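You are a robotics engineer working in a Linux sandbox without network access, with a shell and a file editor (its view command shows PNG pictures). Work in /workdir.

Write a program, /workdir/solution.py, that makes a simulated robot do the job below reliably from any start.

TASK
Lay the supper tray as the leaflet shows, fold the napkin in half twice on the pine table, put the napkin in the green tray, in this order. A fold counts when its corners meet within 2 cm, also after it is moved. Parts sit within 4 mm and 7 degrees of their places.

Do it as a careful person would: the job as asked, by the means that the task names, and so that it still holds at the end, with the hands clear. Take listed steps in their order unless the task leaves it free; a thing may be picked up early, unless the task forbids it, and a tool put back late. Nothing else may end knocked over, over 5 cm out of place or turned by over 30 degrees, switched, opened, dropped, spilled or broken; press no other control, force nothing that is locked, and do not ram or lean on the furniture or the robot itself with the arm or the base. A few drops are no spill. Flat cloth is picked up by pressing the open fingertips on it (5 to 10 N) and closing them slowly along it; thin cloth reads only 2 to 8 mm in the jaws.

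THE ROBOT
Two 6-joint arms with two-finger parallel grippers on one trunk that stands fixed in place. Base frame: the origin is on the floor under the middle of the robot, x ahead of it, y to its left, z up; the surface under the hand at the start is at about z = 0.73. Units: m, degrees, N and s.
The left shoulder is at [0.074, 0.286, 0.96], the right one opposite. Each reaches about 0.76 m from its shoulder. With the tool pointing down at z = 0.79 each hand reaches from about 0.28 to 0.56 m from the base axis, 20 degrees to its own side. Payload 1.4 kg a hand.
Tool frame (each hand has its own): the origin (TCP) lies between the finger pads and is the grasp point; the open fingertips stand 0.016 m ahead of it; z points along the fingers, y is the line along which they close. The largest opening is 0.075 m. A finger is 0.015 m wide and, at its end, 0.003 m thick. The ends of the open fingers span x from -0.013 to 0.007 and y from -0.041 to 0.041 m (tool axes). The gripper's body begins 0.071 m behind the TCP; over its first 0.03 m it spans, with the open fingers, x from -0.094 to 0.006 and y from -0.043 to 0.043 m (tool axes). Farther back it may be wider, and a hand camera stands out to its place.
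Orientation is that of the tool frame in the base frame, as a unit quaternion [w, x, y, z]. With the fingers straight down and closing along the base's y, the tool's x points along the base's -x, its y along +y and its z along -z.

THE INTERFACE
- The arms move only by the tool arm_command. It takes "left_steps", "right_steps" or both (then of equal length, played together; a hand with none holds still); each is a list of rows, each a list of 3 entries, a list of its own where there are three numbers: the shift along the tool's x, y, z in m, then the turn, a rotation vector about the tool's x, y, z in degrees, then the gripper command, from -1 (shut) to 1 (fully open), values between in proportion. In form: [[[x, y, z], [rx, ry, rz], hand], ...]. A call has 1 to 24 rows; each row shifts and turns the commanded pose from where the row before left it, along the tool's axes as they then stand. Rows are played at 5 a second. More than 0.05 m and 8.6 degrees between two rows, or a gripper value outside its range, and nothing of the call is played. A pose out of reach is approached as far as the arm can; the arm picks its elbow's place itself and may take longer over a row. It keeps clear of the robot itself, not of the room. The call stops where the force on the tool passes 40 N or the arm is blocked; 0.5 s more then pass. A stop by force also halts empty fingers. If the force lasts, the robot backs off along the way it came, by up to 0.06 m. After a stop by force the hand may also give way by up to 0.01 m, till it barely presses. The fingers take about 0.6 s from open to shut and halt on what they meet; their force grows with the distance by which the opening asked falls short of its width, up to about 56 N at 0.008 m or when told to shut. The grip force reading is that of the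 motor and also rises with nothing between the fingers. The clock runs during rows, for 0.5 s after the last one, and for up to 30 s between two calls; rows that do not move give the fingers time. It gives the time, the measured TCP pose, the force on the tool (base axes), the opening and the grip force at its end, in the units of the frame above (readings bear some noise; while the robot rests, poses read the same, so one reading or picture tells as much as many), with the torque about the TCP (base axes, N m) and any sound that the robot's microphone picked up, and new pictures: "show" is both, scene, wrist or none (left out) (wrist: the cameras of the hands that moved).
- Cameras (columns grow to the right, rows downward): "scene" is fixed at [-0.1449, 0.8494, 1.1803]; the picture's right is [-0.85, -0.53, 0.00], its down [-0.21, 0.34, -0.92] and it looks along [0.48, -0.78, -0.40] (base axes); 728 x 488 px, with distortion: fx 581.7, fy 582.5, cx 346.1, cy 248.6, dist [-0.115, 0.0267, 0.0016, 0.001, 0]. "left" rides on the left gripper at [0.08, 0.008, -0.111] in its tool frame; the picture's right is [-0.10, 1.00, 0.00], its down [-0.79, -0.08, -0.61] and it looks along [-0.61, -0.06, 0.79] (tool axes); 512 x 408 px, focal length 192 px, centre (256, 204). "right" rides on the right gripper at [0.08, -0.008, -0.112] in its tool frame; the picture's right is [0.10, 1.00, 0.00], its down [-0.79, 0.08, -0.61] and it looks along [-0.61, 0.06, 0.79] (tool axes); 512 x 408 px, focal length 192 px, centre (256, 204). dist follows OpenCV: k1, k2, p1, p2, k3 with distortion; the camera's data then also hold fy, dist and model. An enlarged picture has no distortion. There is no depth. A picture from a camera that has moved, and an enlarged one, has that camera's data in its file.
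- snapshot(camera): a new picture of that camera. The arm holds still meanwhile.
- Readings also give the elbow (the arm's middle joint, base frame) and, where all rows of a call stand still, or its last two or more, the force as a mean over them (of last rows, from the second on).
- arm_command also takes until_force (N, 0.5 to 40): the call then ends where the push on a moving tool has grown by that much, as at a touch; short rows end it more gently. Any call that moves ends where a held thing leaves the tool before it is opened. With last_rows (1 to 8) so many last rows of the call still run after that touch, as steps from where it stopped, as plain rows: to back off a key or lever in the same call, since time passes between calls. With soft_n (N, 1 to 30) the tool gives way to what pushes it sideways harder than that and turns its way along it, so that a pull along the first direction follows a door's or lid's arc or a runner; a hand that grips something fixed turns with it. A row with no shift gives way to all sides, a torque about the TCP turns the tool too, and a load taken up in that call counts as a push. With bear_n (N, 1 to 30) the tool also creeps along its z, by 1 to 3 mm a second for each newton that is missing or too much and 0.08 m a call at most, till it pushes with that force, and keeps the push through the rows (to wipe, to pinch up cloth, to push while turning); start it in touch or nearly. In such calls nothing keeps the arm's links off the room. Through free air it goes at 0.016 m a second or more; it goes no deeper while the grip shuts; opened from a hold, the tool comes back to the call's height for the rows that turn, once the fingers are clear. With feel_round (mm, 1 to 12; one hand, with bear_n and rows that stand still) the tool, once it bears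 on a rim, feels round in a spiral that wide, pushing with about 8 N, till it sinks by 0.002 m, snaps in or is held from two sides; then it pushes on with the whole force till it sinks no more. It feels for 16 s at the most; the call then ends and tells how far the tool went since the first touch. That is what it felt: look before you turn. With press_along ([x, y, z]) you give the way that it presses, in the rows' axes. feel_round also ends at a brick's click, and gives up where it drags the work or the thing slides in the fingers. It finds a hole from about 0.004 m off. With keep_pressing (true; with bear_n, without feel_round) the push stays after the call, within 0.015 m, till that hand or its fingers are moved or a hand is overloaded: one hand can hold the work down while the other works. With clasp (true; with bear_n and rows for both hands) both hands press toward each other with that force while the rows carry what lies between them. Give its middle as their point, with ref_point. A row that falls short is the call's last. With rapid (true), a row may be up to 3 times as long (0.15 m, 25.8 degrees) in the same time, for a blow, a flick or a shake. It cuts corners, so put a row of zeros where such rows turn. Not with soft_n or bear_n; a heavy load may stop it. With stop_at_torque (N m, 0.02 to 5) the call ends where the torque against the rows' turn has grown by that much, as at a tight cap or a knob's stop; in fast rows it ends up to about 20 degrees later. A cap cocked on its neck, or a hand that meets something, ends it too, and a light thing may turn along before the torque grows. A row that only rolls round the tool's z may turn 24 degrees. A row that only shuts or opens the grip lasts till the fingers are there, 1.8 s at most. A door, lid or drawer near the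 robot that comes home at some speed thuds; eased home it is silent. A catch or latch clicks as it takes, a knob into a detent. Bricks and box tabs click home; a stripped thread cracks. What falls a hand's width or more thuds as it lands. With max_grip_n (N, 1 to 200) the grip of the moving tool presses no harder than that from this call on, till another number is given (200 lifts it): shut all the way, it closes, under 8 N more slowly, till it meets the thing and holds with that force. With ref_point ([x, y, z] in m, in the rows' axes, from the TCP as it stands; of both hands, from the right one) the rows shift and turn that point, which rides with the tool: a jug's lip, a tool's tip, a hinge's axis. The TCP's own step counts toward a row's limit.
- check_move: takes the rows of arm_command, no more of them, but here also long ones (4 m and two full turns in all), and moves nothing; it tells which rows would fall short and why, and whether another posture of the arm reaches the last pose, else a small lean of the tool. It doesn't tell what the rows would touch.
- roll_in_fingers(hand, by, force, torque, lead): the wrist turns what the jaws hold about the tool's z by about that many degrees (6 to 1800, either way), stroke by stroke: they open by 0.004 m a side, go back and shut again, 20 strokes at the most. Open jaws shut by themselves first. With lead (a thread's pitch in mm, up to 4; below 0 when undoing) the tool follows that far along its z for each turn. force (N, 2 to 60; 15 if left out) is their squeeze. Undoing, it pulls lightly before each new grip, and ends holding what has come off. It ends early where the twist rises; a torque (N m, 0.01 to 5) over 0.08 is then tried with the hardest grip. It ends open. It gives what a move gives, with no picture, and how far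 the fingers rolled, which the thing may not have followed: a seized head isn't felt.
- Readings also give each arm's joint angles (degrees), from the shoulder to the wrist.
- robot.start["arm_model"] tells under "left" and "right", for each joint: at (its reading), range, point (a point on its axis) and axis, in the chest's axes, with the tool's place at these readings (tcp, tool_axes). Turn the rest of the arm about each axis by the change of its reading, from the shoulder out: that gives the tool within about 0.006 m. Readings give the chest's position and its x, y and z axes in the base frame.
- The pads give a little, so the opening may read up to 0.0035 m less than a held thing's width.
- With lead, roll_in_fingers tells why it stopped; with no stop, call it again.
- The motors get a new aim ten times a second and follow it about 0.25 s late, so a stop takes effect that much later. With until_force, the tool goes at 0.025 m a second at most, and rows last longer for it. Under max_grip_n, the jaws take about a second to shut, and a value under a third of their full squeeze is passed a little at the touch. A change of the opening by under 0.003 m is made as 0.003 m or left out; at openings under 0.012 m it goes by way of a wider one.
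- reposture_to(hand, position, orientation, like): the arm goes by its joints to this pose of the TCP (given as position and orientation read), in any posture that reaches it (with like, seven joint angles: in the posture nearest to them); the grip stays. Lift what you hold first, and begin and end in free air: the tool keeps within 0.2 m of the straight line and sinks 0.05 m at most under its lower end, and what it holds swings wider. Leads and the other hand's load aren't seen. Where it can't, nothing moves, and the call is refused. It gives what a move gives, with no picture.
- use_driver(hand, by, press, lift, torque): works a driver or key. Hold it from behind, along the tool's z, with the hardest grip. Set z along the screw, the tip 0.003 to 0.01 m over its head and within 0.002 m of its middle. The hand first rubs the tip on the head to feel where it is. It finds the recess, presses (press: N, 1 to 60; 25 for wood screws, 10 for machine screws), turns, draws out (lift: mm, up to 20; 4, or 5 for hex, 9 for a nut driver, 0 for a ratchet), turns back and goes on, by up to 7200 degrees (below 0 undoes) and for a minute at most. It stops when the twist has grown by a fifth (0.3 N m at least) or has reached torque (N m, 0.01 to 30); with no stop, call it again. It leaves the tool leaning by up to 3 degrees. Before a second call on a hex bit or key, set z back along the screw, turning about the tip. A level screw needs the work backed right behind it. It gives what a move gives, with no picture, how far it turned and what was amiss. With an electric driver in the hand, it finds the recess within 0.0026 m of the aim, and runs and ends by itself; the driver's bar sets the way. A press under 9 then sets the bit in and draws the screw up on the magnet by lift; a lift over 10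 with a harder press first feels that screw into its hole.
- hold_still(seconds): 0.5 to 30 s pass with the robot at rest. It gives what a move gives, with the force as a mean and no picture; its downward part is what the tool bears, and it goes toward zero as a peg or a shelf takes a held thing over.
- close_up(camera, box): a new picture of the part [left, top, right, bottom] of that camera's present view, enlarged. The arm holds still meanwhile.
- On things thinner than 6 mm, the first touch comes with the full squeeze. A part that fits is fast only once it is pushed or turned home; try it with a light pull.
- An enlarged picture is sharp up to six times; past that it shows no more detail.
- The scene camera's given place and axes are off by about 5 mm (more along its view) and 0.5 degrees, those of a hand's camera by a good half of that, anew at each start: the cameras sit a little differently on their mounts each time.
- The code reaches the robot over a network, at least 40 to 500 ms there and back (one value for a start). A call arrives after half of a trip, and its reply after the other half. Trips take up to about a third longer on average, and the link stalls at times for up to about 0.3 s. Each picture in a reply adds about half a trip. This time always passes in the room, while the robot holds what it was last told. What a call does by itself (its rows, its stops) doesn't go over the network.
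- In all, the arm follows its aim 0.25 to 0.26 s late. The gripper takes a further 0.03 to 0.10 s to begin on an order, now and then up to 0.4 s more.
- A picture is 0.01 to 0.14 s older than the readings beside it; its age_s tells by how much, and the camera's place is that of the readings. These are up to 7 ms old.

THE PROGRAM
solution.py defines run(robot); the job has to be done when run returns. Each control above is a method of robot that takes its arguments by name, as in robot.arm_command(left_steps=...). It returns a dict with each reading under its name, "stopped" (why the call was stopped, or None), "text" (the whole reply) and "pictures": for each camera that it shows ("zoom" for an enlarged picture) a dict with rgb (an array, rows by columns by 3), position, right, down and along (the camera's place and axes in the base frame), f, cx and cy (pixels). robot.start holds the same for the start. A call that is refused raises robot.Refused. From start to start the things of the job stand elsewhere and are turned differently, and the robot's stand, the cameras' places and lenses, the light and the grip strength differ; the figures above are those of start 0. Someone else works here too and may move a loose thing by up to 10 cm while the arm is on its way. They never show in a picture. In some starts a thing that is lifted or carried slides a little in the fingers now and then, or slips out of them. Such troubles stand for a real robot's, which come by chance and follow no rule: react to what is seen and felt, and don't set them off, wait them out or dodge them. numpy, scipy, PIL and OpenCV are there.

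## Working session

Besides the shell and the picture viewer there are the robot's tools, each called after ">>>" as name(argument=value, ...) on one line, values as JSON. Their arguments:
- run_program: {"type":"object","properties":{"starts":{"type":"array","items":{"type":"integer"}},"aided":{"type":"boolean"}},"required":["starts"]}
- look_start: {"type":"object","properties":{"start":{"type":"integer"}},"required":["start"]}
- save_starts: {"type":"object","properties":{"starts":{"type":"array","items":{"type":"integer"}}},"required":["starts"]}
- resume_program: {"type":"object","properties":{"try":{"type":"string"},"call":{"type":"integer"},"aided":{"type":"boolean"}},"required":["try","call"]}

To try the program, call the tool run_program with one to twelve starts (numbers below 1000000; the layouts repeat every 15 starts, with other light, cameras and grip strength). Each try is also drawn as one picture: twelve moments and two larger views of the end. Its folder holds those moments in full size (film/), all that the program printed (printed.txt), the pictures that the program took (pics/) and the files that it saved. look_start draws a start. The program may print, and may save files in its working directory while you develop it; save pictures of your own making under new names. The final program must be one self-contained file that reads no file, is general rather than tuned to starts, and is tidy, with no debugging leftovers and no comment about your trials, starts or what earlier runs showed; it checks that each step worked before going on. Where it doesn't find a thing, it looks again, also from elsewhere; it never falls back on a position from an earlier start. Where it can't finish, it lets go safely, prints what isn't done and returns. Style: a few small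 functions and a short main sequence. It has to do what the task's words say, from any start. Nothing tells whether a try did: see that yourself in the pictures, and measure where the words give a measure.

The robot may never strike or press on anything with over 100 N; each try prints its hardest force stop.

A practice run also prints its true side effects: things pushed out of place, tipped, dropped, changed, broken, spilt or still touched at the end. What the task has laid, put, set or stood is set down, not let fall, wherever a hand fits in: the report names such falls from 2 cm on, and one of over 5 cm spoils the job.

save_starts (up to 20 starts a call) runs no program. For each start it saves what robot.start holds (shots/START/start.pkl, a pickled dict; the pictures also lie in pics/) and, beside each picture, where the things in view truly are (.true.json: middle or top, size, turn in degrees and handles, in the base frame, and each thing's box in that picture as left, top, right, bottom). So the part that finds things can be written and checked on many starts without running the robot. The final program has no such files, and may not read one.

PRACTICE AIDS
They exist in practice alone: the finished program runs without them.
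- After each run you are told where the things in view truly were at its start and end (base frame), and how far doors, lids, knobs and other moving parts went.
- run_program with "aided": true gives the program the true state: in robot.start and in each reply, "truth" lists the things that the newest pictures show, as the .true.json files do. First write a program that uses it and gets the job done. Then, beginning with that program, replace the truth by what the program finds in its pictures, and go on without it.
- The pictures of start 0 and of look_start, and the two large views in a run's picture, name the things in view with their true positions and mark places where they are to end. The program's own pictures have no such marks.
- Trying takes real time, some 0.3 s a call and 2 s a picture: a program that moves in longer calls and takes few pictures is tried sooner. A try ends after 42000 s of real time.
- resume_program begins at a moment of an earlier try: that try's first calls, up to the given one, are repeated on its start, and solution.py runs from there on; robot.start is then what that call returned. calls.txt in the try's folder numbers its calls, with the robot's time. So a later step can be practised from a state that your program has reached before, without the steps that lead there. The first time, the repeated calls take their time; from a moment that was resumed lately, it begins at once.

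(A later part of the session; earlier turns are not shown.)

```bash
cd /workdir; cat src/j_folding.py
```

```text
# ---------------------------------------------------------------- folding the napkin

def extent(values):
    if len(values) < 10:
        raise Failed("the napkin's edge is not in sight")
    return np.quantile(values, (0.002, 0.998))


def ends_of(view, frame, height=0.0):
    """Where the napkin begins and ends along this frame's y axis."""
    x, y = cloth_points(from_above(view, TABLE + height), frame).T
    TRACE("NOTE ends", np.round(extent(y[np.abs(x) < 0.02]) * 1e3))  # DEV
    return extent(y[np.abs(x) < 0.02])


def side_of(view, frame):
    """Of the napkin's side at this frame's origin: where it begins and ends along x, and where it lies along y."""
    x, y = cloth_points(from_above(view), frame).T
    outward = y * view.arm.side
    near, far = extent(x[(outward < -0.02) & (outward > -0.06)])
    TRACE("side", view.arm.hand, round(near * 1e3), round(far * 1e3))  # DEV
    return near, far, view.arm.side * extent(outward[np.abs(x) < 0.03])[1]


def pinch_fold_line(arms, frame):
    """Pinch up a ridge across the napkin's middle, one hand at each side; the hands' axes."""
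    wide, narrow, force, inset, ridge = 0.053, 0.022, 9, 0.016, 0.021
    sides = {arm: frame @ pose((0, arm.side * NAPKIN / 2, 0)) for arm in arms}
    spots = {arm: apply(side, (0, -arm.side * inset, CLOTH)) for arm, side in sides.items()}
    axes = {arm: reaching(arm, [spot, spot + HOVER * UP],
                          [frame[:3, :3] @ pointing(-arm.side * yaw, tilt)
                           for yaw in (90, 82, 74) for tilt in range(5, 36, 5)], wide) for arm, spot in spots.items()}
    targets, rucked = {}, {}
    for arm, view in hover({arm: tips_at(spots[arm], axes[arm]) for arm in arms}, wide).items():
        near, far, edge = side_of(view, sides[arm])
        if abs(edge) > 0.025 or abs(near + far) > 0.06:
            spread_napkin(arms, True)
            raise Failed("the napkin's side is not where it was seen")
        targets[arm] = tips_at(apply(sides[arm], ((near + far) / 2 + 0.0015, edge - arm.side * inset, CLOTH)), axes[arm])
        if not -0.012 < far - near - NAPKIN < 0.016:
            rucked[arm] = targets[arm]
    if rucked:
        smooth(rucked)
        spread_napkin(arms, True)
        raise Failed("the napkin does not lie flat under the hands")
    press(targets, force)
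    for arm in arms:
        feel_height(arm, CLOTH)
    rub(targets, narrow)
    TRACE("napkin", "gathered")  # DEV
    ease_off(targets, 0.005, 0.011)
    reply = shut(arms, 0.009, show="wrist")
    TRACE("napkin", "pinched")  # DEV
    beyond = [side_of(look(arm, reply), pose(tip(arm) + arm.side * inset * frame[:3, 1], frame[:3, :3]))[1]
              for arm in arms]
    if np.abs(NAPKIN / 2 - ridge - np.array(beyond)).max() > 0.008 or not all(0.0004 < a.opening < 0.004 for a in arms):
        smooth(targets)
        raise Failed("the fingers do not hold the napkin's middle line")
    return {arm: frame[:3, :3].T @ axes[arm] for arm in arms}


def rub(targets, opening):
    """Slowly close or open the fingers while they press at these poses."""
    stroke({arm: [(target, width, arm.load) for width in np.linspace(arm.asked, opening, 7)[1:]]
            for arm, target in targets.items()})


def smooth(targets):
    """Draw a ridge flat by opening the fingers while they press on either side of it."""
    grip(list(targets), 0.032)
    press(targets, 9)
    rub(targets, WIDE)
    TRACE("napkin", "smoothed")  # DEV
    ease_off(targets, 0.01, 0.03, HOVER)


def place_for_strip(arm):
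    """Where the napkin is to lie after its first fold: beyond the tray, its left end in easy reach of this arm."""
    def strain(middles, yaw):
        wrist = middles + (apply(flat_pose(0, 0, 0, yaw), (-0.085, 0.14, 0)) - arm.chain.points[0])[:2]
        too_far = np.maximum(np.linalg.norm(wrist, axis=1) - 0.455, 0)
        return (0.0004 * yaw) ** 2 + 0.015 * (middles[:, 1] - wish[1, 3]) ** 2 + 0.013 * too_far ** 2

    gaps = {"green tray": 0.05, "tray": 0.022, "stand": 0.025, "leaflet": 0.005}
    wish = flat_pose(arm.estimate.get("tray")[0] + 0.22, -0.125)
    return free_place(arm.estimate, (0.1, NAPKIN / 2), gaps, wish, strain)[0]


def fold_across(arms):
    """The first fold: lift the napkin by its middle line and lay it down with both halves trailing."""
    estimate, frame, place = arms[0].estimate, spread_napkin(arms), place_for_strip(arms[1])
    TRACE("NOTE strip", np.round(place[:2, 3] - [estimate.get("tray")[0], 0], 3), round(yaw_of(place[:3, 0])))  # DEV
    axes = pinch_fold_line(arms, frame)
    half = np.linalg.norm(tip(arms[0]) - tip(arms[1])) / 2 + 0.001
    hem = apply(place, np.linspace((0.1, -half, 0.005), (0.1, half, 0.005), 9))
    run = np.clip(min(box_gaps(estimate, hem + 0.05 * UP, ["leaflet"]).min() - 0.045,
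                      0.66 - np.linalg.norm((hem[0] - arms[1].chain.points[0])[:2])), 0, 0.04)
    TRACE("NOTE strip", "run", round(run * 1e3))  # DEV

    def station(arm, base, x, height, lean):
        point = apply(base, (x, arm.side * half, height))
        leans = sorted(range(0, 61, 5), key=lambda other: abs(other - lean))
        return tips_at(point, reaching(arm, [point], [base[:3, :3] @ leaned(axes[arm], AHEAD, a) for a in leans], 0))

    move({arm: [shifted(arm.tool(), 0.04 * UP), station(arm, frame, 0, 0.175, 10),
                station(arm, place, 0.1 + run, 0.17, 40)] for arm in arms}, step=0.02)
    check_held(arms)
    way = [(0.09 + run, 0.15, 40), (0.0, 0.10, 40), (-0.062, 0.03, 25), (-0.09, 0.012, 25)]
    move({arm: [station(arm, place, *stop) for stop in way] for arm in arms}, step=0.02)
    check_held(arms)
    move({arm: [shifted(arm.tool(), (-0.002, 0, 0.004))] for arm in arms}, opening=0.016)
    move({arm: [shifted(arm.tool(), by) for by in ((-0.006, 0, 0.025), (0, 0, 0.075))] for arm in arms}, step=0.015)
    expect_napkin(arms, place[:3, 3])


def scoop_end(arm, end):
    """Gather both layers at this frame's origin: one finger holds them down, the other sweeps in from the table."""
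    wide, narrow, force, depth = 0.052, 0.022, 6, 0.044
    axes = reaching(arm, [apply(end, (0, -0.02, height)) for height in (0, HOVER)],
                    [end[:3, :3] @ pointing(0, tilt) for tilt in range(20, 36, 2)], wide)

    def sweep(opening):
        rolled = leaned(axes, -end[:3, 1], np.degrees(step / opening))
        return finger_at(apply(end, (0, -depth, 2 * CLOTH)), rolled, -end[:3, 1], opening)

    # A thin hold means that the cloth slid away under the inner finger, so that finger is then set lower.
    for step, thinnest in ((0.002, 0.00205), (0.001, 0.0018), (0.0014, 0.0014)):
        end = end @ pose(ends_of(hover({arm: sweep(wide)}, wide)[arm], end)[1] * LEFT)
        press({arm: sweep(wide)}, force)
        feel_height(arm, CLOTH)
        TRACE("tips", arm)  # DEV
        stroke({arm: [(sweep(opening), opening, force) for opening in np.linspace(wide, narrow, 8)[1:]]})
        ease_off({arm: advanced(arm.tool(), 0.3 * difference(arm.tool(), sweep(narrow)))}, 0.004, 0.008)
        TRACE("tips", arm)  # DEV
        shut([arm], 0.007)
        TRACE("tips", arm)  # DEV
        TRACE("picture0", arm)  # DEV
        TRACE("napkin", "scooped")  # DEV
        if thinnest < arm.opening < 0.004:
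            return axes
        grip([arm], narrow, 2)
        move({arm: [shifted(arm.tool(), HOVER * UP)]}, step=0.012)
    raise Failed("the fingers do not hold the two layers neatly")


def find_folded(arms, shares, within):
    """The frame of the napkin, which should be folded to these shares of its depth and width."""
    corners, model = find_napkin(arms)[0], SQUARE * (*shares, 0) * NAPKIN / 2
    frame = frame_of(corners, model)
    if np.linalg.norm(corners - apply(frame, model), axis=1).max() > within:
        raise Failed("the napkin's corners do not meet")
    return frame


def fold_along(arms):
    """The second fold: roll the strip's left end over to its right end, low above the cloth, and stroke it out."""
    left, right = arms
    strip = find_folded(arms, (0.48, 1), 0.02)
    TRACE("napkin", "FOLD1")  # DEV
    move({left: [lookout(0.3, 0.2, 1.02, -10, 15)]})
    axes = scoop_end(right, strip @ pose((0, NAPKIN / 2, 0)))
    end = strip @ pose((0.007, -NAPKIN / 2, 0))
    last = reaching(right, [apply(end, (0, y, 0.01)) for y in (-0.02, 0.04)],
                    [end[:3, :3] @ pointing(0, tilt) for tilt in (20, 25, 30, 15)], 0.016)

    def station(y, height):
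        point, share = apply(end, (0, y, height)), np.interp(y, (0.12, 0.25), (1, 0))
        return tips_at(point, reaching(right, [point], [turn(share * turn_of(last @ axes.T)) @ axes], 0))

    way = [(0.277, 0.032), (0.242, 0.045), (0.12, 0.045), (0.08, 0.045)]
    for stops in (way, way[-1:], way[-1:]):
        reply = move({right: [station(*stop) for stop in stops]}, step=0.012, show="wrist")
        check_held([right])
        slid = ends_of(look(right, reply), end)[0]
        end = end @ pose(slid * LEFT)
        if slid > -0.012:
            break
    move({right: [station(0.0455, 0.045), station(0.0335, 0.018)]}, step=0.012)
    TRACE("napkin", "down")  # DEV
    move({right: [station(0.0315, 0.013)]}, step=0.006, opening=0.016)
    move({right: [station(-0.0225, 0.011), station(-0.0225, 0.05), station(0.02, 0.10)]}, step=0.012)
    TRACE("scene", apply(end, (0, 0.08, 0)), 0.14)  # DEV
    expect_napkin(arms, apply(end, (0, NAPKIN / 4, 0)))


def crease(arm, edge):
    """Press the fold at this frame's origin flat, so that it can't roll when it is gripped."""
    def target(x):
        point = apply(edge, (x, -0.02, 4 * CLOTH))
        choices = [edge[:3, :3] @ pointing(0, tilt) for tilt in (10, 15, 20, 25, 30, 35, 5)]
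        return {arm: tips_at(point, reaching(arm, [point, point + HOVER * UP], choices, 0.014))}

    edge = edge @ pose(ends_of(hover(target(0), 0.014)[arm], edge, 0.008)[1] * LEFT)
    for x in (0.04, -0.04, 0):
        move({arm: [shifted(target(x)[arm], 0.04 * UP)]})
        press(target(x), 8)
        TRACE("tips", arm)  # DEV
        ease_off(target(x), 0.01, 0.025, 0.04)
    TRACE("tips", arm)  # DEV


def take_by_fold(arm, edge):
    """Slide one finger under the fold at this frame's origin and shut the other on it; the hand's tilt."""
    wide, depth, lift, outward = 0.04, 0.019, 0.027, edge[:3, 1]
    axes = reaching(arm, [apply(edge, (0, y, z)) for y, z in ((-0.03, 0.02), (0, 0.02), (0, 0.02 + HOVER))],
                    [edge[:3, :3] @ leaned(pointing(0, tilt), -LEFT, lean)
                     for lean in (58, 52, 45) for tilt in range(5, 41, 5)], wide)

    def below(y, height=0.002, opening=wide, flatter=0):
        return finger_at(apply(edge, (0, y, height)), leaned(axes, -outward, flatter), outward, opening)

    more = next((more for more in (8, 4) if ease_of(arm, below(-0.008, lift, 0, more), 0) > 0.7), 0)
    TRACE("NOTE more", more)  # DEV
    fold = ends_of(hover({arm: below(0.012)}, wide)[arm], edge, 0.008)[1]
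    if abs(fold) > 0.025:
        raise Failed("the fold is not where it was seen")
    press({arm: below(fold + 0.01)}, 2.5)
    edge = shifted(edge, (arm.tool() - below(0))[2, 3] * UP)
    stroke({arm: [(below(fold + y), wide, 0.3) for y in np.linspace(0.01, -depth - 0.003, 6)]})
    TRACE("drift", "under", {arm: below(fold - depth)})  # DEV
    TRACE("tips", arm)  # DEV
    # The better the jaws are in line with the cloth, the less they roll its outer layer round the fold.
    lifting = [(below(fold - depth, height, wide, more * share), wide, 0) for height, share in ((0.008, 0.5), (0.014, 1))]
    stroke({arm: lifting + [(below(fold - depth, lift - 0.3 * opening, opening, more), opening, 0)
                            for opening in np.linspace(wide, 0, 7)[1:]]})
    TRACE("drift", "shut", {arm: below(fold - depth, lift, 0, more)})  # DEV
    TRACE("tips", arm)  # DEV
    TRACE("HELD", round(arm.opening * 1e3, 1))  # DEV
    TRACE("napkin", "held")  # DEV
    check_held([arm])
    return np.degrees(np.arcsin(edge[:3, 0] @ axes[:, 2]))


def draw_into_tray(arm, tilt):
    """Draw the napkin over the green tray's rim, its open end trailing, and lay it down inside."""
    green = arm.estimate.where("green tray")

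    def station(y, height, lean):
        for ahead, back, raised in itertools.product((0, 0.01, 0.025), range(0, 41, 8), (0, 12, 24)):
            axes = green[:3, :3] @ leaned(pointing(0, tilt - back), -LEFT, lean - raised)
            target = tips_at(apply(green, (ahead, y, height)), axes)
            if ease_of(arm, target, 0.016) > 0.6 and allowed(arm, [shifted(target, -0.005 * AHEAD)], arm.asked):
                TRACE("station", ahead, back, raised)  # DEV
                return target
        raise Failed("the green tray is out of reach")

    move({arm: [shifted(arm.tool(), (0, 0.02, 0.03))]}, step=0.012)
    for stop in [(-0.17, 0.075, 42), (-0.07, 0.065, 42), (0, 0.055, 42), (0.066, 0.04, 30), (0.07, 0.025, 25)]:
        move({arm: [station(*stop)]}, step=0.016)
        check_held([arm])
    TRACE("scene", tip(arm) - (0, 0.06, 0.02), 0.17)  # DEV
    TRACE("napkin", "carried")  # DEV
    grip([arm], 0.016, 2)
    for stop in [(0.1, 0.07, 25), (0.08, 0.13, 12)]:
        move({arm: [station(*stop)]}, step=0.02)


def put_away(arms):
    """Crease the napkin's last fold, take it there and put it in the green tray."""
    left, right = arms
    edge = find_folded(arms, (0.48, 0.51), 0.027) @ pose(NAPKIN / 4 * LEFT)
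    TRACE("napkin", "FOLD2")  # DEV
    crease(right, edge)
    TRACE("napkin", "creased")  # DEV
    move({right: [shifted(right.tool(), (-0.035, 0, 0.065)), lookout(0.33, -0.33, 0.95, 20, 5)]})
    TRACE("scene", edge[:3, 3], 0.12)  # DEV
    draw_into_tray(left, take_by_fold(left, edge))
    inside = np.abs(cloth_points(overview(arms), left.estimate.where("green tray"))).max(axis=1) < GREEN_HALF + 0.01
    TRACE("NOTE inside", round(inside.mean(), 3), len(inside))  # DEV
    TRACE("scene", left.estimate.get("green tray")[:3], 0.14)  # DEV
    TRACE("napkin", "TRAY")  # DEV
    if inside.mean() < 0.95:
        raise Failed("the napkin is not inside the green tray")
```

```bash
cd /workdir; cat src/f_finding.py src/g_laying.py
```

```text
# ---------------------------------------------------------------- finding a way

HOVER = 0.05
CLEAR = TABLE + 0.11    # a hand at this height passes over all that stands on the table


@functools.cache
def hand_points(opening):
    """Points all over the hand, in the tool's frame."""
    return np.concatenate([np.linspace(a, b, 5) for piece in gripper_pieces(opening) + WRIST
                           for a, b in itertools.combinations(np.array(piece), 2)])


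def box_gaps(estimate, points, names):
    """How far each point stays from the nearest of these boxes."""
    gaps = np.ones(len(points))
    for name in estimate.slots.keys() & names:
        local, box = apply(np.linalg.inv(estimate.where(name)), points), BOXES[name]
        beside = (np.abs(local[:, :2] - np.outer(local[:, 2], (box.slope, 0))) - box.half).max(axis=1)
        gaps = np.minimum(gaps, np.maximum(beside, local[:, 2] - box.height))
    return gaps


def clearance(estimate, points, but=None):
    """How far the points stay from the wall, the leaflet and the vessels."""
    gaps = [points[:, 1].min() - estimate.get("wall")[0], box_gaps(estimate, points, ["leaflet"]).min()]
    for name in VESSELS.keys() & estimate.slots.keys() - {but}:
        x, y, z = (points - estimate.get(name)[:3]).T
        gaps.append(np.maximum(np.hypot(x, y) - VESSELS[name].radius, z - VESSELS[name].height).min())
    return min(gaps)


def plan_way(arm, begin, end, points, heights, load=None):
    """The lowest, and then the straightest, way on which these points of the tool pass the other things."""
    def gap(frame):
        return clearance(arm.estimate, apply(frame, points), load)

    way = (end - begin)[:3, 3]
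    halfway = arm.tool((arm.joints_for(begin)[0] + arm.joints_for(end)[0]) / 2)[:3, :3]
    asides = sorted(np.arange(-6, 7) * 0.02, key=abs)
    usable = functools.cache(lambda up: allowed(arm, [shifted(frame, up * UP) for frame in (begin, end)], arm.opening))
    for height, aside, share in itertools.product(heights, asides, (0.5, 0.25, 0.75)):
        if aside and not usable(height):
            continue
        bend = pose(begin[:3, 3] + share * way + aside * unit(np.cross(UP, way)), halfway)
        if load:
            bend[:3, :3] = advanced(begin, share * difference(begin, end))[:3, :3]
        path = [shifted(frame, height * UP) for frame in (begin, bend, end)]
        needed = min(0.012, gap(path[0]) - 0.002, gap(path[2]) - 0.002)
        if all(gap(advanced(a, part * difference(a, b))) > needed for a, b in zip(path, path[1:])
               for part in np.linspace(0, 1, 9)) and allowed(arm, path, arm.opening):
            TRACE("way", height, share, round(aside, 2), round(needed, 3))  # DEV
            return path
    raise Failed("there is no free way for the hand")


def travel(arm, target, opening):
    """Take the empty hand up, across and down to a pose."""
    begin, end = (shifted(frame, max(0, CLEAR - frame[2, 3]) * UP) for frame in (arm.tool(), target))
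    path = plan_way(arm, begin, end, hand_points(max(opening, arm.opening)), (0, -0.02, -0.035))
    move({arm: path + [target] * (not np.allclose(path[-1], target))}, opening=opening)


def overlook(arm, point, distance=0.32):
    """A pose from which the hand's camera has the point in the middle of its free view."""
    yaw = yaw_of(point - arm.chain.points[0])
    sight = arm.mount[:3, 3] + distance * np.array([-0.2, 0, 0.98])
    targets = [pose(point - pointing(yaw, tilt) @ sight, pointing(yaw, tilt)) for tilt in range(-10, 46, 5)]
    return max(targets, key=lambda target: min(arm.room(target), 25))


# ---------------------------------------------------------------- finding the tableware

# How uncertain the place and the turn of a thing are.
STANDING = [0.02, 0.02, 0.0005, 0.01, 0.01, 1e-4]
PERCHED = [0.01, 0.01, 0.003, 0.08, 0.08, 1e-4]
LYING = [0.02, 0.02, 0.001, 0.015, 1e-4, 0.1]
HELD = [0.003, 0.003, 0.003, 0.03, 0.03, 0.03]
# Places to look at, in the tray's frame.
SEARCHED = [(0.17, 0, 0), (0.29, 0, 0), (0, 0.27, 0), (0, 0.38, 0), (0.2, 0.15, 0), (0, 0.15, 0), (0, 0, 0)]


def place_of(estimate, name):
    return estimate.where("tray") @ pose(PLACES[name])


def within_reach(arm):
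    return np.linalg.norm(GRID - arm.chain.points[0, :2], axis=2) < 0.72


def spot_vessel(view, name):
    """The place with the best round rim of the right size and colour."""
    vessel = VESSELS[name]
    masks = from_above(view, TABLE + vessel.height)
    dx, dy = np.gradient(cv2.GaussianBlur(np.log(masks["rgb"] + 10), (0, 0), 0.8), axis=(0, 1))
    grain = np.sum((dx + 1j * dy) ** 2, axis=2) / (np.sum(dx ** 2 + dy ** 2, axis=2) + 0.003) * masks["seen"]
    cells = np.add.outer(np.arange(-30, 31), 1j * np.arange(-30, 31)) * CELL
    ring = np.exp(-((np.abs(cells) - vessel.radius) / CELL) ** 2)
    roundness = signal.fftconvolve(grain, ring * np.exp(-2j * np.angle(cells)) / ring.sum(), "same").real
    colour, napkin = (cv2.GaussianBlur(np.float32(masks[key]), (0, 0), 0.7 * vessel.radius / CELL)
                      for key in (vessel.colour, "blue"))
    score = roundness * np.minimum(colour / (0.1 if vessel.colour == "navy" else 0.3), 1)
    score *= (napkin < 0.2) & within_reach(view.arm)
    cell = np.unravel_index(score.argmax(), score.shape)
    TRACE("spot", name, round(score[cell], 2), round(colour[cell], 2), GRID[cell])  # DEV
    return flat_pose(*GRID[cell]) if score[cell] > 0.35 else None


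def spot_stick(view, name):
    """The pose of the best pale line, other than the one that the other chopstick makes."""
    estimate, height = view.arm.estimate, TABLE + STAND_TOP + STICK_THICK / 2
    masks = from_above(view, height)
    pale = np.log(masks["rgb"].min(axis=2) + 10)
    ridge = masks["seen"] & (cv2.morphologyEx(pale, cv2.MORPH_TOPHAT, np.ones((7, 7))) > 0.16)
    ridge &= within_reach(view.arm) & ~ndimage.binary_closing(masks["blue"], iterations=5)
    for other in set(STICKS) & estimate.slots.keys() - {name}:
        local = np.abs((GRID - estimate.get(other)[:2]) @ estimate.where(other)[:2, :2])
        ridge &= (local[..., 0] > 0.007) | (local[..., 1] > STICK_HALF + 0.01)
    ground = masks["wood"] | masks["brown"] | masks["red"] | masks["blue"]
    score, x, y, yaw = best_match(ridge, ground, masks["seen"], [rectangle(0.002, STICK_HALF)], range(-50, 51, 2))
    TRACE("spot", name, np.round([score, x, y, yaw], 3))  # DEV
    if score < 0.3:
        return None
    across, along = np.meshgrid(np.arange(-5, 6) * CELL, np.arange(-70, 71) * CELL)
    band = apply(flat_pose(x, y, height, yaw), np.dstack([across, along, 0 * along]))
    ridge, brown, red, seen = (sample(mask, (band[..., 1::-1] - GRID[0, 0, ::-1]) / CELL) > 0.5
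                               for mask in (ridge, masks["brown"], masks["red"], masks["seen"]))
    # The thick end is where the line begins; what shows beside the line tells what it lies on.
    end = 8 + np.correlate(ridge[:, 4:7].any(axis=1), np.r_[np.full(8, -2.0), np.ones(24)])[:70].argmax()
    if not seen[end - 4, 5]:
        return None
    rails = brown[end:end + 52].any() and brown[end + 52:end + 105].any()
    support = REST_TOP if red[end:].mean() > 0.2 else STAND_TOP if rails else 0
    end = view.on_plane(view.pixels(band[end, 5:6]), TABLE + support + STICK_THICK / 2)[0]
    return flat_pose(*end, yaw) @ pose((0, STICK_HALF, 0))


def look(arm, reply=None):
    """The reply's picture, or else a new one; the trays in it tell the arm's present errors."""
    view = View(arm, reply["pictures"][arm.hand]) if reply else glance(arm)
    view.trays = [name for name in TRAYS if fit(view, name, 0.007, 0.45)]
    return view


def measure(arm, name, frame):
    """Find a thing close to where it is expected, in an enlarged picture; in the fingers it may have slid down."""
    estimate = arm.estimate
    view = glance(arm, np.concatenate([apply(frame, BODIES[name] + margin) for margin in circle(0.018, 4)]))
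    outlines = STICK_OUTLINES if name in STICKS else [held_edges(name) if holding(arm) else EDGES[name]]
    if holding(arm):
        sigma, guesses = HELD, [(0.004, 0), (0.008, 0), (0.008, -0.01 * UP)]
    elif name in STICKS:
        sigma, guesses = LYING, [(0.006, along * frame[:3, 1]) for along in (0, 0.008, -0.008, 0.016)]
    else:
        on_tray = box_gaps(estimate, frame[None, :3, 3], ["tray"])[0] < 0.02
        sigma, guesses = PERCHED if on_tray else STANDING, [(0.008, 0), (0.004, 0)]
    for (reach, offset), edges in itertools.product(guesses, outlines):
        estimate.put(name, shifted(frame, offset), sigma)
        if name in VESSELS and fit(view, name, reach, 0.77, edges=edges):
            return True
        if (name in STICKS and fit(view, name, reach, 0.75, edges=edges + 4 * edges[2:3])
                and fit(view, name, 0.002, edges=4 * edges[2:3])):
            return True
    estimate.put(name, frame, sigma)
    return False


def find(view, name):
    """Search the whole view for a piece of tableware; chopsticks side by side on their rests hide each other."""
    arm = view.arm
    frames = [spot_vessel(view, name)] if name in VESSELS else [spot_stick(view, name), place_of(arm.estimate, name)]
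    return any(measure(arm, name, frame) for frame in frames if frame is not None)


def search(arm, names):
    """Look where the things were seen last, and then from elsewhere, till they are found."""
    estimate, missing = arm.estimate, list(names)
    tray = estimate.where("tray")
    points = [estimate.get(name)[:3] - 0.04 * LEFT * (name not in VESSELS)
              for name in names + ["stand"] * (names[0] in STICKS) if name in estimate.slots]
    for x, y, _ in points + list(apply(tray, SEARCHED if names[0] in VESSELS else SEARCHED[2:])):
        travel(arm, overlook(arm, np.array([max(x, 0.28), max(y, tray[1, 3] - 0.03), TABLE])), WIDE)
        view = look(arm)
        missing = [name for name in missing if not find(view, name)]
        if not missing:
            return
    raise Failed(f"the {missing[0]} was not found")


# ---------------------------------------------------------------- laying the tray

def holds(name):
    """Ways to hold a thing, as the tilt and the tool's pose in the thing's frame."""
    if name in STICKS:
        return [(tilt, tips_at(np.array([0, -0.017, -0.002]), pointing(90, tilt))) for tilt in (0, -10, 10)]
    vessel, tilts = VESSELS[name], (0, 10, 20, 30, 35, 40, 45, 50)
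    if 2 * vessel.radius < WIDE:
        return [(tilt, pose((-0.002, 0, 0.7 * vessel.height + 0.006), pointing(0, tilt))) for tilt in tilts]
    return [(tilt, tips_at(np.array([0.0002 * tilt - 0.005, side * (vessel.radius - 0.005), vessel.height - 0.015]),
                           pointing(0, tilt, -11 * side))) for side in (1, -1) for tilt in tilts]


def plan_grip(arm, name, opening):
    """The tool's poses, in the thing's frame, to take it where it is and to put it on its place."""
    estimate, plans = arm.estimate, []
    # A vessel may be turned about its upright; a chopstick rolls about its length to suit the jaws.
    angles = np.arange(-135, 136, 15) if name in VESSELS else np.arange(0, 41, 5)
    spins = [pose(rotation=turn(np.radians(angle) * np.eye(3)[2 if name in VESSELS else 1])) for angle in angles]
    ends = level(estimate.where(name)), place_of(estimate, name)
    hands = hand_points(opening), hand_points(OPENINGS[name][2])

    def cost(tool, hand):
        gap = clearance(estimate, apply(tool, hand), name)
        room = min(arm.room(tool), arm.room(shifted(tool, HOVER * UP))) if gap > 0.003 else -1
        return 0.01 / min(gap, 0.02) + 8 / min(room, 35) if room > 2 else np.inf

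    @functools.cache
    def free(end, spin, hold):
        tool = ends[end] @ spins[spin] @ holds(name)[hold][1]
        return allowed(arm, [shifted(tool, (-0.003, 0, HOVER)), tool], opening)

    turning = np.abs(np.subtract.outer(angles, angles)) / 300 if name in VESSELS else np.add.outer(angles, angles) / 30
    for k, (tilt, hold) in enumerate(holds(name)):
        costs = np.add.outer(*([cost(end @ spin @ hold, hand) for spin in spins] for end, hand in zip(ends, hands)))
        plans += [(costs[i, j] + turning[i, j] + abs(tilt) / 50, i, j, k)
                  for i, j in np.argwhere(np.isfinite(costs)) if abs(angles[i] - angles[j]) < 170]
    for _, i, j, k in sorted(plans):
        if free(0, i, k) and free(1, j, k):
            TRACE("plan", name, round(_, 2), "tilt", holds(name)[k][0], "spins", angles[i], angles[j])  # DEV
            return spins[i] @ holds(name)[k][1], spins[j] @ holds(name)[k][1]
    raise Failed(f"the {name} can't be reached")


def pick_up(arm, name, hold, opening):
    """Close in on a thing, looking once more just before the fingers reach it, and take it; the hold it got."""
    estimate = arm.estimate

    def above(height):
        return shifted(level(estimate.where(name)) @ hold, height * UP)

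    travel(arm, above(HOVER), opening)
    look(arm)
    for heights in ([0.03], [0.012, 0.0]):
        if not measure(arm, name, level(estimate.where(name))):
            raise Failed(f"the {name} is no longer there")
        for height in heights:
            steer({arm: above(height)})
    TRACE("picture", arm, name)  # DEV
    if np.linalg.norm(difference(arm.tool(), above(0))[:3]) > 0.006:
        raise Failed(f"the fingers did not get round the {name}")
    grip([arm], 0.0, 4, max_grip_n=30)
    if not holding(arm):
        raise Failed(f"the fingers missed the {name}")
    # The shutting jaws bring the thing to their middle.
    aside = np.linalg.inv(arm.tool())[1] @ above(0)[:, 3]
    return np.linalg.inv(estimate.where(name)) @ arm.tool() @ pose((0, aside, 0))


def set_down(arm, name, hold):
    """Carry a thing to its place, see how it lies in the fingers, and lower it till it all but touches."""
    estimate = arm.estimate
    points = np.r_[hand_points(arm.opening), apply(np.linalg.inv(hold), BODIES[name])]
    path = plan_way(arm, arm.tool(), place_of(estimate, name) @ hold, points, (0.026, 0.045, 0.08), name)
    move({arm: path[:1]}, step=0.008)
    move({arm: path[1:]}, step=0.02)
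    for heights in ([0.02, 0.015], [0.011, 0.007, 0.003, 0]):
        view = look(arm)
        if not holding(arm):
            raise Failed(f"the {name} slipped out of the fingers")
        if "tray" not in view.trays and find_tray(view, "tray", False):
            return set_down(arm, name, hold)
        if measure(arm, name, arm.tool() @ np.linalg.inv(hold)):
            hold = np.linalg.inv(estimate.where(name)) @ arm.tool()
        TRACE("error", arm, name)  # DEV
        for height in heights:
            steer({arm: shifted(place_of(estimate, name) @ hold, height * UP)})
    TRACE("picture", arm, name)  # DEV
    grip([arm], max(OPENINGS[name][2], arm.opening + 0.0033), 2)
    steer({arm: shifted(arm.tool(), HOVER * UP)})


def let_go(arm):
    """Lower what the hand holds till it touches down, open the fingers and raise the hand."""
    if holding(arm):
        for _ in range(3):
            grip([arm], 0.0, 20, bear_n=3)
        grip([arm], min(WIDE, arm.opening + 0.012), 2)
    if arm.tool()[2, 3] < CLEAR:
        play({arm: [(shifted(arm.aim, height * UP), arm.asked) for height in np.linspace(0.01, 0.06, 6)]})


def in_place(estimate, name, within):
    off = np.linalg.inv(place_of(estimate, name)) @ estimate.where(name)
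    TRACE("off", name, np.round(off[:3, 3] * 1e3, 1), round(lean_of(off), 1))  # DEV
    if name in VESSELS:    # a vessel that stands level near its ring stands in it
        return np.linalg.norm(off[:3, 3]) < 0.005 and lean_of(off) < 3.5
    return np.linalg.norm(off[:2, 3]) < within and abs(yaw_of(off[:3, 0])) < 4


def lay(arm, name, seen=False):
    """Put a thing on its place, trying again till it is seen to sit there."""
    estimate = arm.estimate
    for tries in range(7):
        if not seen:
            search(arm, [name])
        if in_place(estimate, name, min(0.003 + 0.0003 * tries, 0.004)):
            return
        beside = name in STICKS and np.linalg.norm(difference(estimate.where(name), place_of(estimate, name))[:3]) < 0.04
        opening = OPENINGS[name][2 if beside else 0]
        try:
            grip([arm], opening, 2)    # how near the hand may come to the robot's body depends on it
            take, put = plan_grip(arm, name, opening)
            set_down(arm, name, put @ np.linalg.inv(take) @ pick_up(arm, name, take, opening))
            look(arm)
            seen = measure(arm, name, place_of(estimate, name))
        except Failed as trouble:
            print(f"Trying the {name} again: {trouble}")
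            let_go(arm)
            seen = False
    raise Failed(f"the {name} is not in its place")


def square_sticks(arm):
    """Close the jaws loosely round both chopsticks, as laying the second one pushes the first aside."""
    middle = np.mean([place_of(arm.estimate, name) for name in STICKS], axis=0)
    grip([arm], 0.034, 2)
    for roll in range(0, 26, 5):
        target = middle @ tips_at(np.array([0.0006, -0.005, -0.004 - 0.00015 * roll]), pointing(90, 0, roll))
        if allowed(arm, [shifted(target, (-0.003, 0, HOVER)), target], arm.asked):
            travel(arm, shifted(target, 0.03 * UP), arm.asked)
            look(arm)
            for height in (0.012, 0.005, 0):
                steer({arm: shifted(target, height * UP)})
            grip([arm], 0.018, 3)
            TRACE("tips", arm)  # DEV
            grip([arm], 0.03, 2)
            return steer({arm: shifted(target, HOVER * UP)})


def misplaced(arm):
    """Look over the tray: the things that are not in their places, and whether they were seen near them."""
    estimate = arm.estimate
    travel(arm, estimate.where("tray") @ lookout(0.012, -0.007, 0.18, 25, 0), WIDE)
    look(arm)
    seen = {name: measure(arm, name, place_of(estimate, name)) for name in PLACES}
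    return {name: seen[name] for name in PLACES if not (seen[name] and in_place(estimate, name, 0.0034))}
```

```bash
cd /workdir; cat src/b_models.py src/e_survey.py; cat dev/head.py | head -150
```

```text
# ---------------------------------------------------------------- what things look like

class Edge(namedtuple("Edge", "rows outward colour top_only")):
    """The outermost of some rows of points, one under the other; its colour falls off outward.

    With top_only it counts only where the topmost row is outermost.
    """

    def seen_from(self, camera):
        rays = self.rows - camera[:3, 3]
        outermost = np.arctan2(np.sum(rays * self.outward, axis=2), -rays[..., 2]).argmax(axis=0)
        points = self.rows[outermost, np.arange(len(outermost))]
        return points, np.cross(UP, self.outward), ~(self.top_only & (outermost > 0))


class Silhouette(namedtuple("Silhouette", "body cover colour")):
    """The outline of a convex body, where another one does not cover it."""

    def seen_from(self, camera):
        def flat(points):
            local = apply(np.linalg.inv(camera), points)
            return np.float32(1000 * local[:, :2] / local[:, 2:])

        corners = self.body[cv2.convexHull(flat(self.body), clockwise=True, returnPoints=False).ravel()]
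        points = np.concatenate([np.linspace(a, b, 1 + int(np.linalg.norm(b - a) / 0.004), endpoint=False)
                                 for a, b in zip(corners, np.roll(corners, -1, axis=0))])
        ways, cover = np.roll(points, -1, axis=0) - points, cv2.convexHull(flat(self.cover))
        shown = [cv2.pointPolygonTest(cover, point.tolist(), True) < -5 for point in flat(points + ways / 2)]
        return points + ways / 2, unit(ways), np.array(shown)


PINE_WARMTH, PINE_TINT, PINE_LIGHT = 0.39, 0.04, 115
CONTRAST = {
    "red": lambda r, g, b: r - 1.6 * g + 0.45 * b,
    "gold": lambda r, g, b: g - 0.6 * b,
    "green": lambda r, g, b: (1.5 * g - r - 0.5 * b) * 70 / (g + 60),
    "celadon": lambda r, g, b: 1.6 * g - r,
    "navy": lambda r, g, b: b - r,
    "white": lambda r, g, b: np.minimum(r, b),
}


def lathed(profile):
    return np.concatenate([circle(radius) + z * UP for radius, z in profile])


def round_edge(profile, colour, top_only=False, centre=(0, 0), sense=1):
    return Edge(lathed(profile).reshape(len(profile), -1, 3) + (*centre, 0), sense * circle(1.0), colour, top_only)


def straight_edges(corners, heights, colour, trim, top_only=False):
    """The sides of an anticlockwise polygon, without its corners."""
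    corners, edges = np.pad(corners, ((0, 0), (0, 1))), []
    for a, b in zip(corners, np.roll(corners, -1, axis=0)):
        along, count = unit(b - a), max(6, int(np.linalg.norm(b - a) / 0.008))
        rows = np.array([np.linspace(a + trim * along, b - trim * along, count) + z * UP for z in heights])
        edges.append(Edge(rows, np.tile(np.cross(along, UP), (count, 1)), colour, top_only))
    return edges


def rectangle(x, y):
    return np.array([(x, y), (-x, y), (-x, -y), (x, -y)])


TRAY_HALF, TRAY_FLOOR, REST_TOP = (0.085, 0.1375), 0.005, 0.0195
GREEN_HALF, GREEN_FLOOR, GREEN_RIM = 0.105, 0.005, 0.030
STICK_HALF, STICK_THICK, STAND_TOP = 0.106, 0.007, 0.0135
NAPKIN, CLOTH = 0.322, 0.0013

# What stands in the hands' way: half its ground plan, its height, and how much it leans back.
Box = namedtuple("Box", "half height slope")
BOXES = {
    "tray": Box(TRAY_HALF, 0.012, 0),
    "green tray": Box((GREEN_HALF, GREEN_HALF), GREEN_RIM, 0),
    "stand": Box((0.032, 0.095), 0.02, 0),
    "leaflet": Box((0.09, 0.21), 0.27, 0.7),
}

# The rim's radius and height, the same for points down the wall, and the radius of the foot.
Vessel = namedtuple("Vessel", "radius height wall foot colour")
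VESSELS = {
    "rice bowl": Vessel(0.0497, 0.0545, [(0.0497, 0.0545), (0.043, 0.023)], 0.0243, "white"),
    "relish dish": Vessel(0.0287, 0.0265, [(0.0265, 0.0265), (0.0287, 0.0255), (0.0273, 0.013)], 0.0182, "green"),
    "tea cup": Vessel(0.0267, 0.0575, [(0.0267, 0.0575), (0.0255, 0.02), (0.0248, 0.014)], 0.0201, "navy"),
}
FOOT, RING = 0.006, 0.0043    # the height of the feet, and how far outside them the tray's gold rings run
STICKS = ("first chopstick", "second chopstick")

# The leaflet's steps, as places in the tray's frame: x away from the diner, y to the diner's left.
PLACES = {
    "rice bowl": (0.0225, 0.078, TRAY_FLOOR),
    "relish dish": (0.030, -0.018, TRAY_FLOOR),
    "tea cup": (0.030, -0.094, TRAY_FLOOR),
    "first chopstick": (-0.0615, 0, REST_TOP + STICK_THICK / 2),
    "second chopstick": (-0.05, 0, REST_TOP + STICK_THICK / 2),
}
# The jaws' opening before a thing is taken, while it is held, and to let it go.
OPENINGS = {"rice bowl": (0.03, 0.005, 0.02), "relish dish": (WIDE, 0.057, 0.068),
            "tea cup": (WIDE, 0.053, 0.066), **dict.fromkeys(STICKS, (0.018, 0.006, 0.0095))}

STICK_PLAN = rectangle(0.003, STICK_HALF) * [(0.8, 1), (0.8, 1), (1.17, 1), (1.17, 1)]
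# A chopstick's outline, and that of its top alone for when its sides are in the shade. The third edge is the thick end.
STICK_OUTLINES = [straight_edges(STICK_PLAN, heights, "white", 0.001) for heights in ((0.003, -0.003), (0.003,))]
BODIES = {**{name: lathed([*v.wall, (v.foot, 0)]) for name, v in VESSELS.items()},
          **dict.fromkeys(STICKS, np.concatenate([side.rows[0] for side in STICK_OUTLINES[0]]))}
EDGES = {
    # The vessels are known by their rims alone, as their glossy walls mirror what they stand on.
    "rice bowl": [round_edge([VESSELS["rice bowl"][:2]], "white")],
    "relish dish": [round_edge([VESSELS["relish dish"][:2]], "celadon")],
    "tea cup": [round_edge([(0.0267, 0.0575), (0.0255, 0.013)], "navy", True),
                round_edge([(0.0235, 0.0575)], "navy", sense=-1)],
    "tray": straight_edges(rectangle(*TRAY_HALF), (0.013, 0.004), "red", 0.016)
    + [round_edge([(v.foot + RING + sense * 0.002, z) for z in (0.010, TRAY_FLOOR)], "gold", True, PLACES[name][:2], sense)
       for name, v in VESSELS.items() for sense in (1, -1)],
    "green tray": straight_edges(rectangle(GREEN_HALF, GREEN_HALF), (GREEN_RIM, 0), "green", 0.02, True),
}


def held_edges(name):
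    """A vessel in the hand shows from the side, so all of its outline is used."""
    vessel = VESSELS[name]
    body, foot = (lathed([*part, (vessel.foot, FOOT)]) for part in (vessel.wall, [(vessel.foot, 0)]))
    return [Silhouette(body, foot, vessel.colour), Silhouette(foot, body, vessel.colour), *EDGES[name][1:]]


# Convex pieces of the gripper in the tool's frame; a finger's y counts from its inner face.
FINGER = [
    [(0.006, 0, TIP), (0.006, 0.003, TIP), (-0.009, 0, TIP), (-0.009, 0.003, TIP),
     (0.006, 0, -0.056), (0.006, 0.022, -0.056), (-0.05, 0, -0.056), (-0.05, 0.022, -0.056)],
    [(-0.009, 0, TIP), (-0.094, 0, -0.05), (-0.094, 0.008, -0.056), (0, 0, -0.056), (0, 0.02, -0.056)],
]
PALM = list(itertools.product((-0.09, 0.006), (-0.05, 0.05), (-0.056, -0.1)))
WRIST = [list(itertools.product((0.0, 0.1), (-0.025, 0.025), (-0.1, -0.135))),
         list(itertools.product((-0.09, 0.0), (-0.045, 0.045), (-0.1, -0.2)))]
FINGER_END = np.array([(0.005, 0.0077, -0.012), (0.006, 0.0027, 0.015), (0.006, 0.0002, TIP),
                       (-0.008, 0.0002, TIP), (-0.02, 0.0002, 0.004)])


def gripper_pieces(opening):
    return [(np.array(piece) + [0, opening / 2, 0]) * [1, side, 1]
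            for piece in FINGER for side in (1, -1)] + [np.array(PALM)]


# ---------------------------------------------------------------- looking round

# Poses (x, y, z, yaw, tilt, roll) of the left and the right hand, well above all that stands on the table.
LOOKOUTS = [
    ((0.33, 0.28, 0.93, 0, -5, 0), (0.30, -0.28, 0.93, 0, -5, 0)),
    ((0.38, 0.28, 0.90, 70, 5, 0), (0.36, -0.20, 0.88, -75, 10, 0)),
    ((0.35, -0.08, 0.90, -5, -5, -20), (0.45, -0.32, 0.93, 0, 0, 0)),
    ((0.40, 0.28, 0.88, -75, 15, 0), (0.38, -0.30, 0.88, 70, 15, 0)),
]
ON_TABLE = [0.05, 0.05, 1e-4, 1e-4, 1e-4, 0.2]    # how uncertain the place and the turn of a tray are at first
TRAYS = {"tray": ("red", TRAY_HALF, 0.008), "green tray": ("green", (GREEN_HALF, GREEN_HALF), 0.02)}


def lookout(x, y, z, *angles):
    return pose((x, y, z), pointing(*angles))


def find_tray(view, name, known):
    """Search the whole view for one of the trays; if its place is known, this tells the arm's errors."""
    estimate, (colour, half, height) = view.arm.estimate, TRAYS[name]
    masks = from_above(view, TABLE + height)
    score, x, y, yaw = best_match(masks[colour], ~masks[colour], masks["seen"], [rectangle(*half)], range(-40, 45, 8))
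    TRACE("find", name, np.round([score, x, y, yaw], 3))  # DEV
    if score < 0.5:
        return False
    before = estimate.mean.copy(), estimate.cov.copy(), dict(estimate.slots)
    if not known:
        estimate.put(name, flat_pose(x, y, TABLE, yaw), ON_TABLE)
    middle = view.pixels((x, y, TABLE))
    mean, _ = estimate.solve(lambda m: (view.pixels(estimate.get(name, m)[:3], view.camera(m)) - middle) / 4,
                             [view.arm.hand, name], estimate.mean, 99)
    if (known and fit(view, name, 0.014, mean=mean)) or fit(view, name, 0.025, mean=mean):
        return True
    estimate.mean, estimate.cov, estimate.slots = before
    return False


def find_wall(view):
    """Where the table ends to the right of the tray, counted from the tray's middle."""
    estimate, masks = view.arm.estimate, from_above(view)
    x, y = estimate.get("tray")[:2]
    rows, ys = np.abs(GRID[:, 0, 0] - x - 0.15) < 0.2, GRID[0, :, 1]
    bare = masks["wood"][rows].sum(axis=0) <= 0.25 * masks["seen"][rows].sum(axis=0)
    wall = ys[bare & (ys < y - TRAY_HALF[1] - 0.02)].max()
    TRACE("wall", wall - y)  # DEV
    return wall - y


def overview(arms):
    """The colour masks of the whole table, each half as the hand above it sees it."""
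    estimate = arms[0].estimate
    x = max(estimate.get("tray")[0] - 0.02, 0.27)
    y = (estimate.get("tray")[1] + estimate.get("green tray")[1]) / 2
    reply = move({arm: [lookout(x, y + 0.15 * arm.side, 1.03, -8 * arm.side, 15)] for arm in arms},
                 step=0.04, opening=WIDE, show="wrist")
    views = [View(arm, reply["pictures"][arm.hand]) for arm in arms]
    for view, (nearer, farther) in zip(views[::-1], itertools.permutations(TRAYS)):
        if not fit(view, nearer, 0.012):
            find_tray(view, nearer, False)
        fit(view, farther, 0.012)
    left, right = map(from_above, views)
    on_left = left["seen"] & ((GRID[..., 1] > y) | ~right["seen"])
    return {name: np.where(on_left, left[name], right[name]) for name in left if name != "rgb"}


def find_obstacles(estimate, masks):
    """Find the chopsticks' stand by its dark rails, and the leaflet by its lower edge."""
    ahead, left = np.moveaxis(GRID - estimate.get("tray")[:2], -1, 0)
    dark = masks["brown"] & (left > TRAY_HALF[1] + 0.01) & (ahead < 0.2)
    rails = [rectangle(0.014, 0.06), *(rectangle(0.035, 0.006) + (0, y) for y in (-0.063, 0.063))]
    score, x, y, yaw = best_match(dark, ~dark, masks["seen"], rails, range(-40, 41, 4))
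    TRACE("stand", np.round([score, x, y, yaw], 3))  # DEV
    if score > 0.25:
        estimate.put("stand", flat_pose(x, y, TABLE, yaw), [0.01] * 6)
    paper = ndimage.binary_opening(masks["white"], iterations=3) & (ahead > 0.2)
    foot = paper & np.roll(masks["wood"] | masks["cloth"], 7, axis=0)
    depth, width = BOXES["leaflet"].half
    score, x, y, yaw = best_match(foot, ~foot, masks["seen"], [rectangle(0.005, width)], range(-30, 31, 2))
    TRACE("leaflet", np.round([score, x, y, yaw], 3))  # DEV
    if score > 0.25:
        estimate.put("leaflet", flat_pose(x, y, TABLE, yaw) @ pose((depth - 0.007, 0, 0)), [0.01] * 6)


def survey(arms):
    """Look at the trays from several sides, which finds them and tells the arms' errors."""
    reply, known, walls, views = arms[0].robot.start, set(), [], {arm: [] for arm in arms}
    for poses in [None] + LOOKOUTS:
        if poses:
            reply = move({arm: [lookout(*p)] for arm, p in zip(arms, poses)}, show="wrist")
        for arm, nearest in zip(arms[::-1], TRAYS):
            view = View(arm, reply["pictures"][arm.hand])
            views[arm].append(view)
            for name in dict.fromkeys([nearest, "tray"]):
                if (name == nearest or name in known) and find_tray(view, name, name in known):
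                    known.add(name)
            if nearest == "tray" and "tray" in known:
                walls.append(find_wall(view))
    for arm in arms:
        view = View(arm, reply["pictures"][arm.hand])
        view.rgb = np.mean([v.rgb for v in views[arm]], axis=0)
        fit_fingers(view)
    if len(known) < len(TRAYS):
        raise Failed("the trays were not found")
    arm.estimate.reset("wall", arm.estimate.get("tray")[1] + np.median(walls), [0.01])
    find_obstacles(arm.estimate, overview(arms))




# ================================================================ dev harness
import sys, pickle, time, traceback, base64, zlib
np.set_printoptions(linewidth=200, suppress=True, precision=4)
A = np.array
class Rec:
    def __init__(s, robot):
        s.r = robot; s.start = robot.start; s.Refused = robot.Refused; s.log = [('start', {}, robot.start, None)]; s.last = dict(robot.start); s.arms = []; s.T = {}; s.note(robot.start); s.extra = {}; s.t0 = time.time()
    def note(s, r):
        st = [t for t in r.get('truth') or [] if t['name'] == 'long chopstick']
        if st: s.T['sticks'] = st
        for t in r.get('truth') or []: s.T[t['name']] = t
    def state(s):
        if not s.arms: return None
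        e = s.arms[0].estimate
        return pickle.dumps((e.__dict__, [{k: v for k, v in a.__dict__.items() if k not in ('robot', 'estimate', 'chain')} for a in s.arms], s.extra))
    def __getattr__(s, n):
        def f(**k):
            st = s.state()
            if time.time() - s.t0 > 2700: raise RuntimeError('wall time')
            r = getattr(s.r, n)(**k); s.last.update(r); s.note(r)
            q = dict(r); q['pictures'] = {c: {**p, 'rgb': cv2.imencode('.jpg', p['rgb'], [cv2.IMWRITE_JPEG_QUALITY, 94, cv2.IMWRITE_JPEG_SAMPLING_FACTOR, cv2.IMWRITE_JPEG_SAMPLING_FACTOR_444])[1].ravel()} for c, p in (r.get('pictures') or {}).items()}
            s.log.append((n, k, q, st))
            o = {a: b for a, b in k.items() if not a.endswith('_steps') and b != 'none'}
            if 't' in r and n != 'snapshot':
                print('#%d t=%.1f' % (len(s.log) - 1, r['t']), o or '', r.get('stopped') or '', *['%s%d %s F%s o=%.1f g=%.0f' % (h[0], len(k[h + '_steps']), np.round(r[h + '_position'], 3), r[h + '_force'], r[h + '_opening'] * 1e3, r[h + '_grip_force']) for h in HANDS if h + '_steps' in k])
            elif n == 'check_move': 'fall short' in r['text'] and print('#%d' % (len(s.log) - 1), r['text'][:110])
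            else: print('#%d' % (len(s.log) - 1), n, o)
            return r
        return f
REC = [None]
def TRACE(kind, *a):
    if kind == 'fit':
        view, name, mean, points, pixels, found, matched, res = a
        d = difference(view.arm.tool(), view.arm.tool(mean=mean)); e = view.arm.estimate
        print('   fit', view.arm.hand[0], name, len(found), int(found.sum()), int(matched), round(float(np.median(abs(res))), 2), 'arm', np.round(d[:3] * 1e3, 1), np.round(np.degrees(d[3:]), 1), 'at', np.round(e.get(name, mean)[:3], 4), np.round(np.degrees(e.get(name, mean)[3:]), 1))
    elif kind == 'final':
        for n in PLACES: print('FINAL', end=''); TRACE('error', a[0], n)
        print()
    elif kind == 'picture0': a[0].robot.snapshot(camera=a[0].hand)
    elif kind == 'arms': REC[0].arms = a[0]
    elif kind == 'picture': a[0].robot.snapshot(camera=a[0].hand); TRACE('error', *a)
    elif kind == 'error':
        arm, n = a; e = arm.estimate; T = REC[0].T
        if 'supper tray' not in T: return
        tr = T['supper tray']; W = np.linalg.inv(flat_pose(*tr['centre'][:2], TABLE, tr['yaw'] + 90)); L = np.linalg.inv(e.where('tray')) @ e.where(n)
        h = VESSELS[n].height / 2 if n in VESSELS else 0; c = apply(L, [0, 0, h])
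        t = T[n] if n in VESSELS else min(T['sticks'], key=lambda t: np.linalg.norm(apply(W, t['centre']) - c))
        print('   ERR', n, 'est-true', np.round((c - apply(W, t['centre'])) * 1e3, 1), 'true-place', np.round((apply(W, t['centre']) - PLACES[n] - UP * h) * 1e3, 1), 'tilt', round(lean_of(L), 1), t.get('tilt'), 'yaw', round(yaw_of(L[:3, 0]), 1), t.get('yaw'))
    elif kind == 'drift': print('   drift', a[0], *['%s%s' % ((d[:3] * 1e3).round(1), np.degrees(d[3:]).round(1)) for d in (difference(g, m.tool()) for m, g in a[1].items())])
    elif kind == 'tips': a[0].robot.close_up(camera=a[0].hand, box=[126, 70, 386, 278])
    elif kind == 'napkin':
        t = REC[0].T.get('napkin')
        if t: print('  napkin', a[0], t['own_corners'], t['top_z'], t['lies_open'])
    elif kind == 'corners':
        t = REC[0].T.get('napkin'); print('   corners', (a[0][:, :2] * 1e3).round().astype(int).tolist(), *[(np.array(x) * 1).tolist() for x in a[1:]])
        if t: print('  napkin seen', t['own_corners'], t['top_z'], t['lies_open'])
    elif kind == 'caught':
        T = REC[0].T
        if 'napkin' in T: g = T['green tray']; print('   NOTE caught', np.round(apply(np.linalg.inv(flat_pose(*g['centre'][:2], TABLE, g['yaw'] + 90)), T['napkin']['own_corners'][2]) * 1e3), g['centre'], g['yaw'], g.get('tilt'))
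    elif kind == 'scene': scene_zoom(*a)
    elif kind == 'truth':
        for n in a:
            t = REC[0].T.get(n)
            for t in (t if isinstance(t, list) else [t] if t else []): print('   TRUTH', n, {k: v for k, v in t.items() if k not in ('name', 'box', 'size', 'corners')})
    else: print('  ', kind, *a)
def scene_zoom(p, w):
    r = REC[0]; c = r.start['pictures']['scene']; d = A(p) - c['position']
    x, y = d @ c['right'] / (d @ c['along']), d @ c['down'] / (d @ c['along']); s = 1 + c['dist'][0] * (x * x + y * y)
    u = A([c['f'] * x * s + c['cx'], c['f'] * y * s + c['cy']]); h = w * c['f'] / np.linalg.norm(d); H, W = c['rgb'].shape[:2]
    try: r.close_up(camera='scene', box=[int(max(0, u[0] - h)), int(max(0, u[1] - h * .67)), int(min(W, u[0] + h)), int(min(H, u[1] + h * .67))])
    except r.Refused as e: print(e)
def resume(rec):
    now = rec.start; k = min(BLOBS, key=lambda k: np.linalg.norm(np.r_[now['left_position'], now['right_position']] - BLOBS[k][0]))
    start, state, T = pickle.loads(zlib.decompress(base64.b64decode(BLOBS[k][1]))); rec.start = start; rec.T = {**T, **rec.T}; rec.log[0] = ('start', {}, {**start, 'truth': list(T.values())}, None)
    e, arms_state, rec.extra = pickle.loads(state); est = Estimate(); arms = [Arm(rec, h, est) for h in HANDS]; est.__dict__.update(e)
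    for a, d in zip(arms, arms_state): a.__dict__.update(d); a.aim = a.reading; a.load = 0; a.asked = a.opening * (a.opening > .009)
    rec.arms = arms
    return arms, k
_run = globals().get('run')
def run(robot):
    sys.stdout = open('out.txt', 'w', buffering=1)
    rec = REC[0] = Rec(robot); t0 = time.time(); c0 = time.process_time()
    try: (globals().get('main') or _run)(rec)
    except Exception: traceback.print_exc(file=sys.stdout)
    finally: pickle.dump(rec.log, open('log.pkl', 'wb')); print('wall', time.time() - t0, 'cpu', time.process_time() - c0)
```

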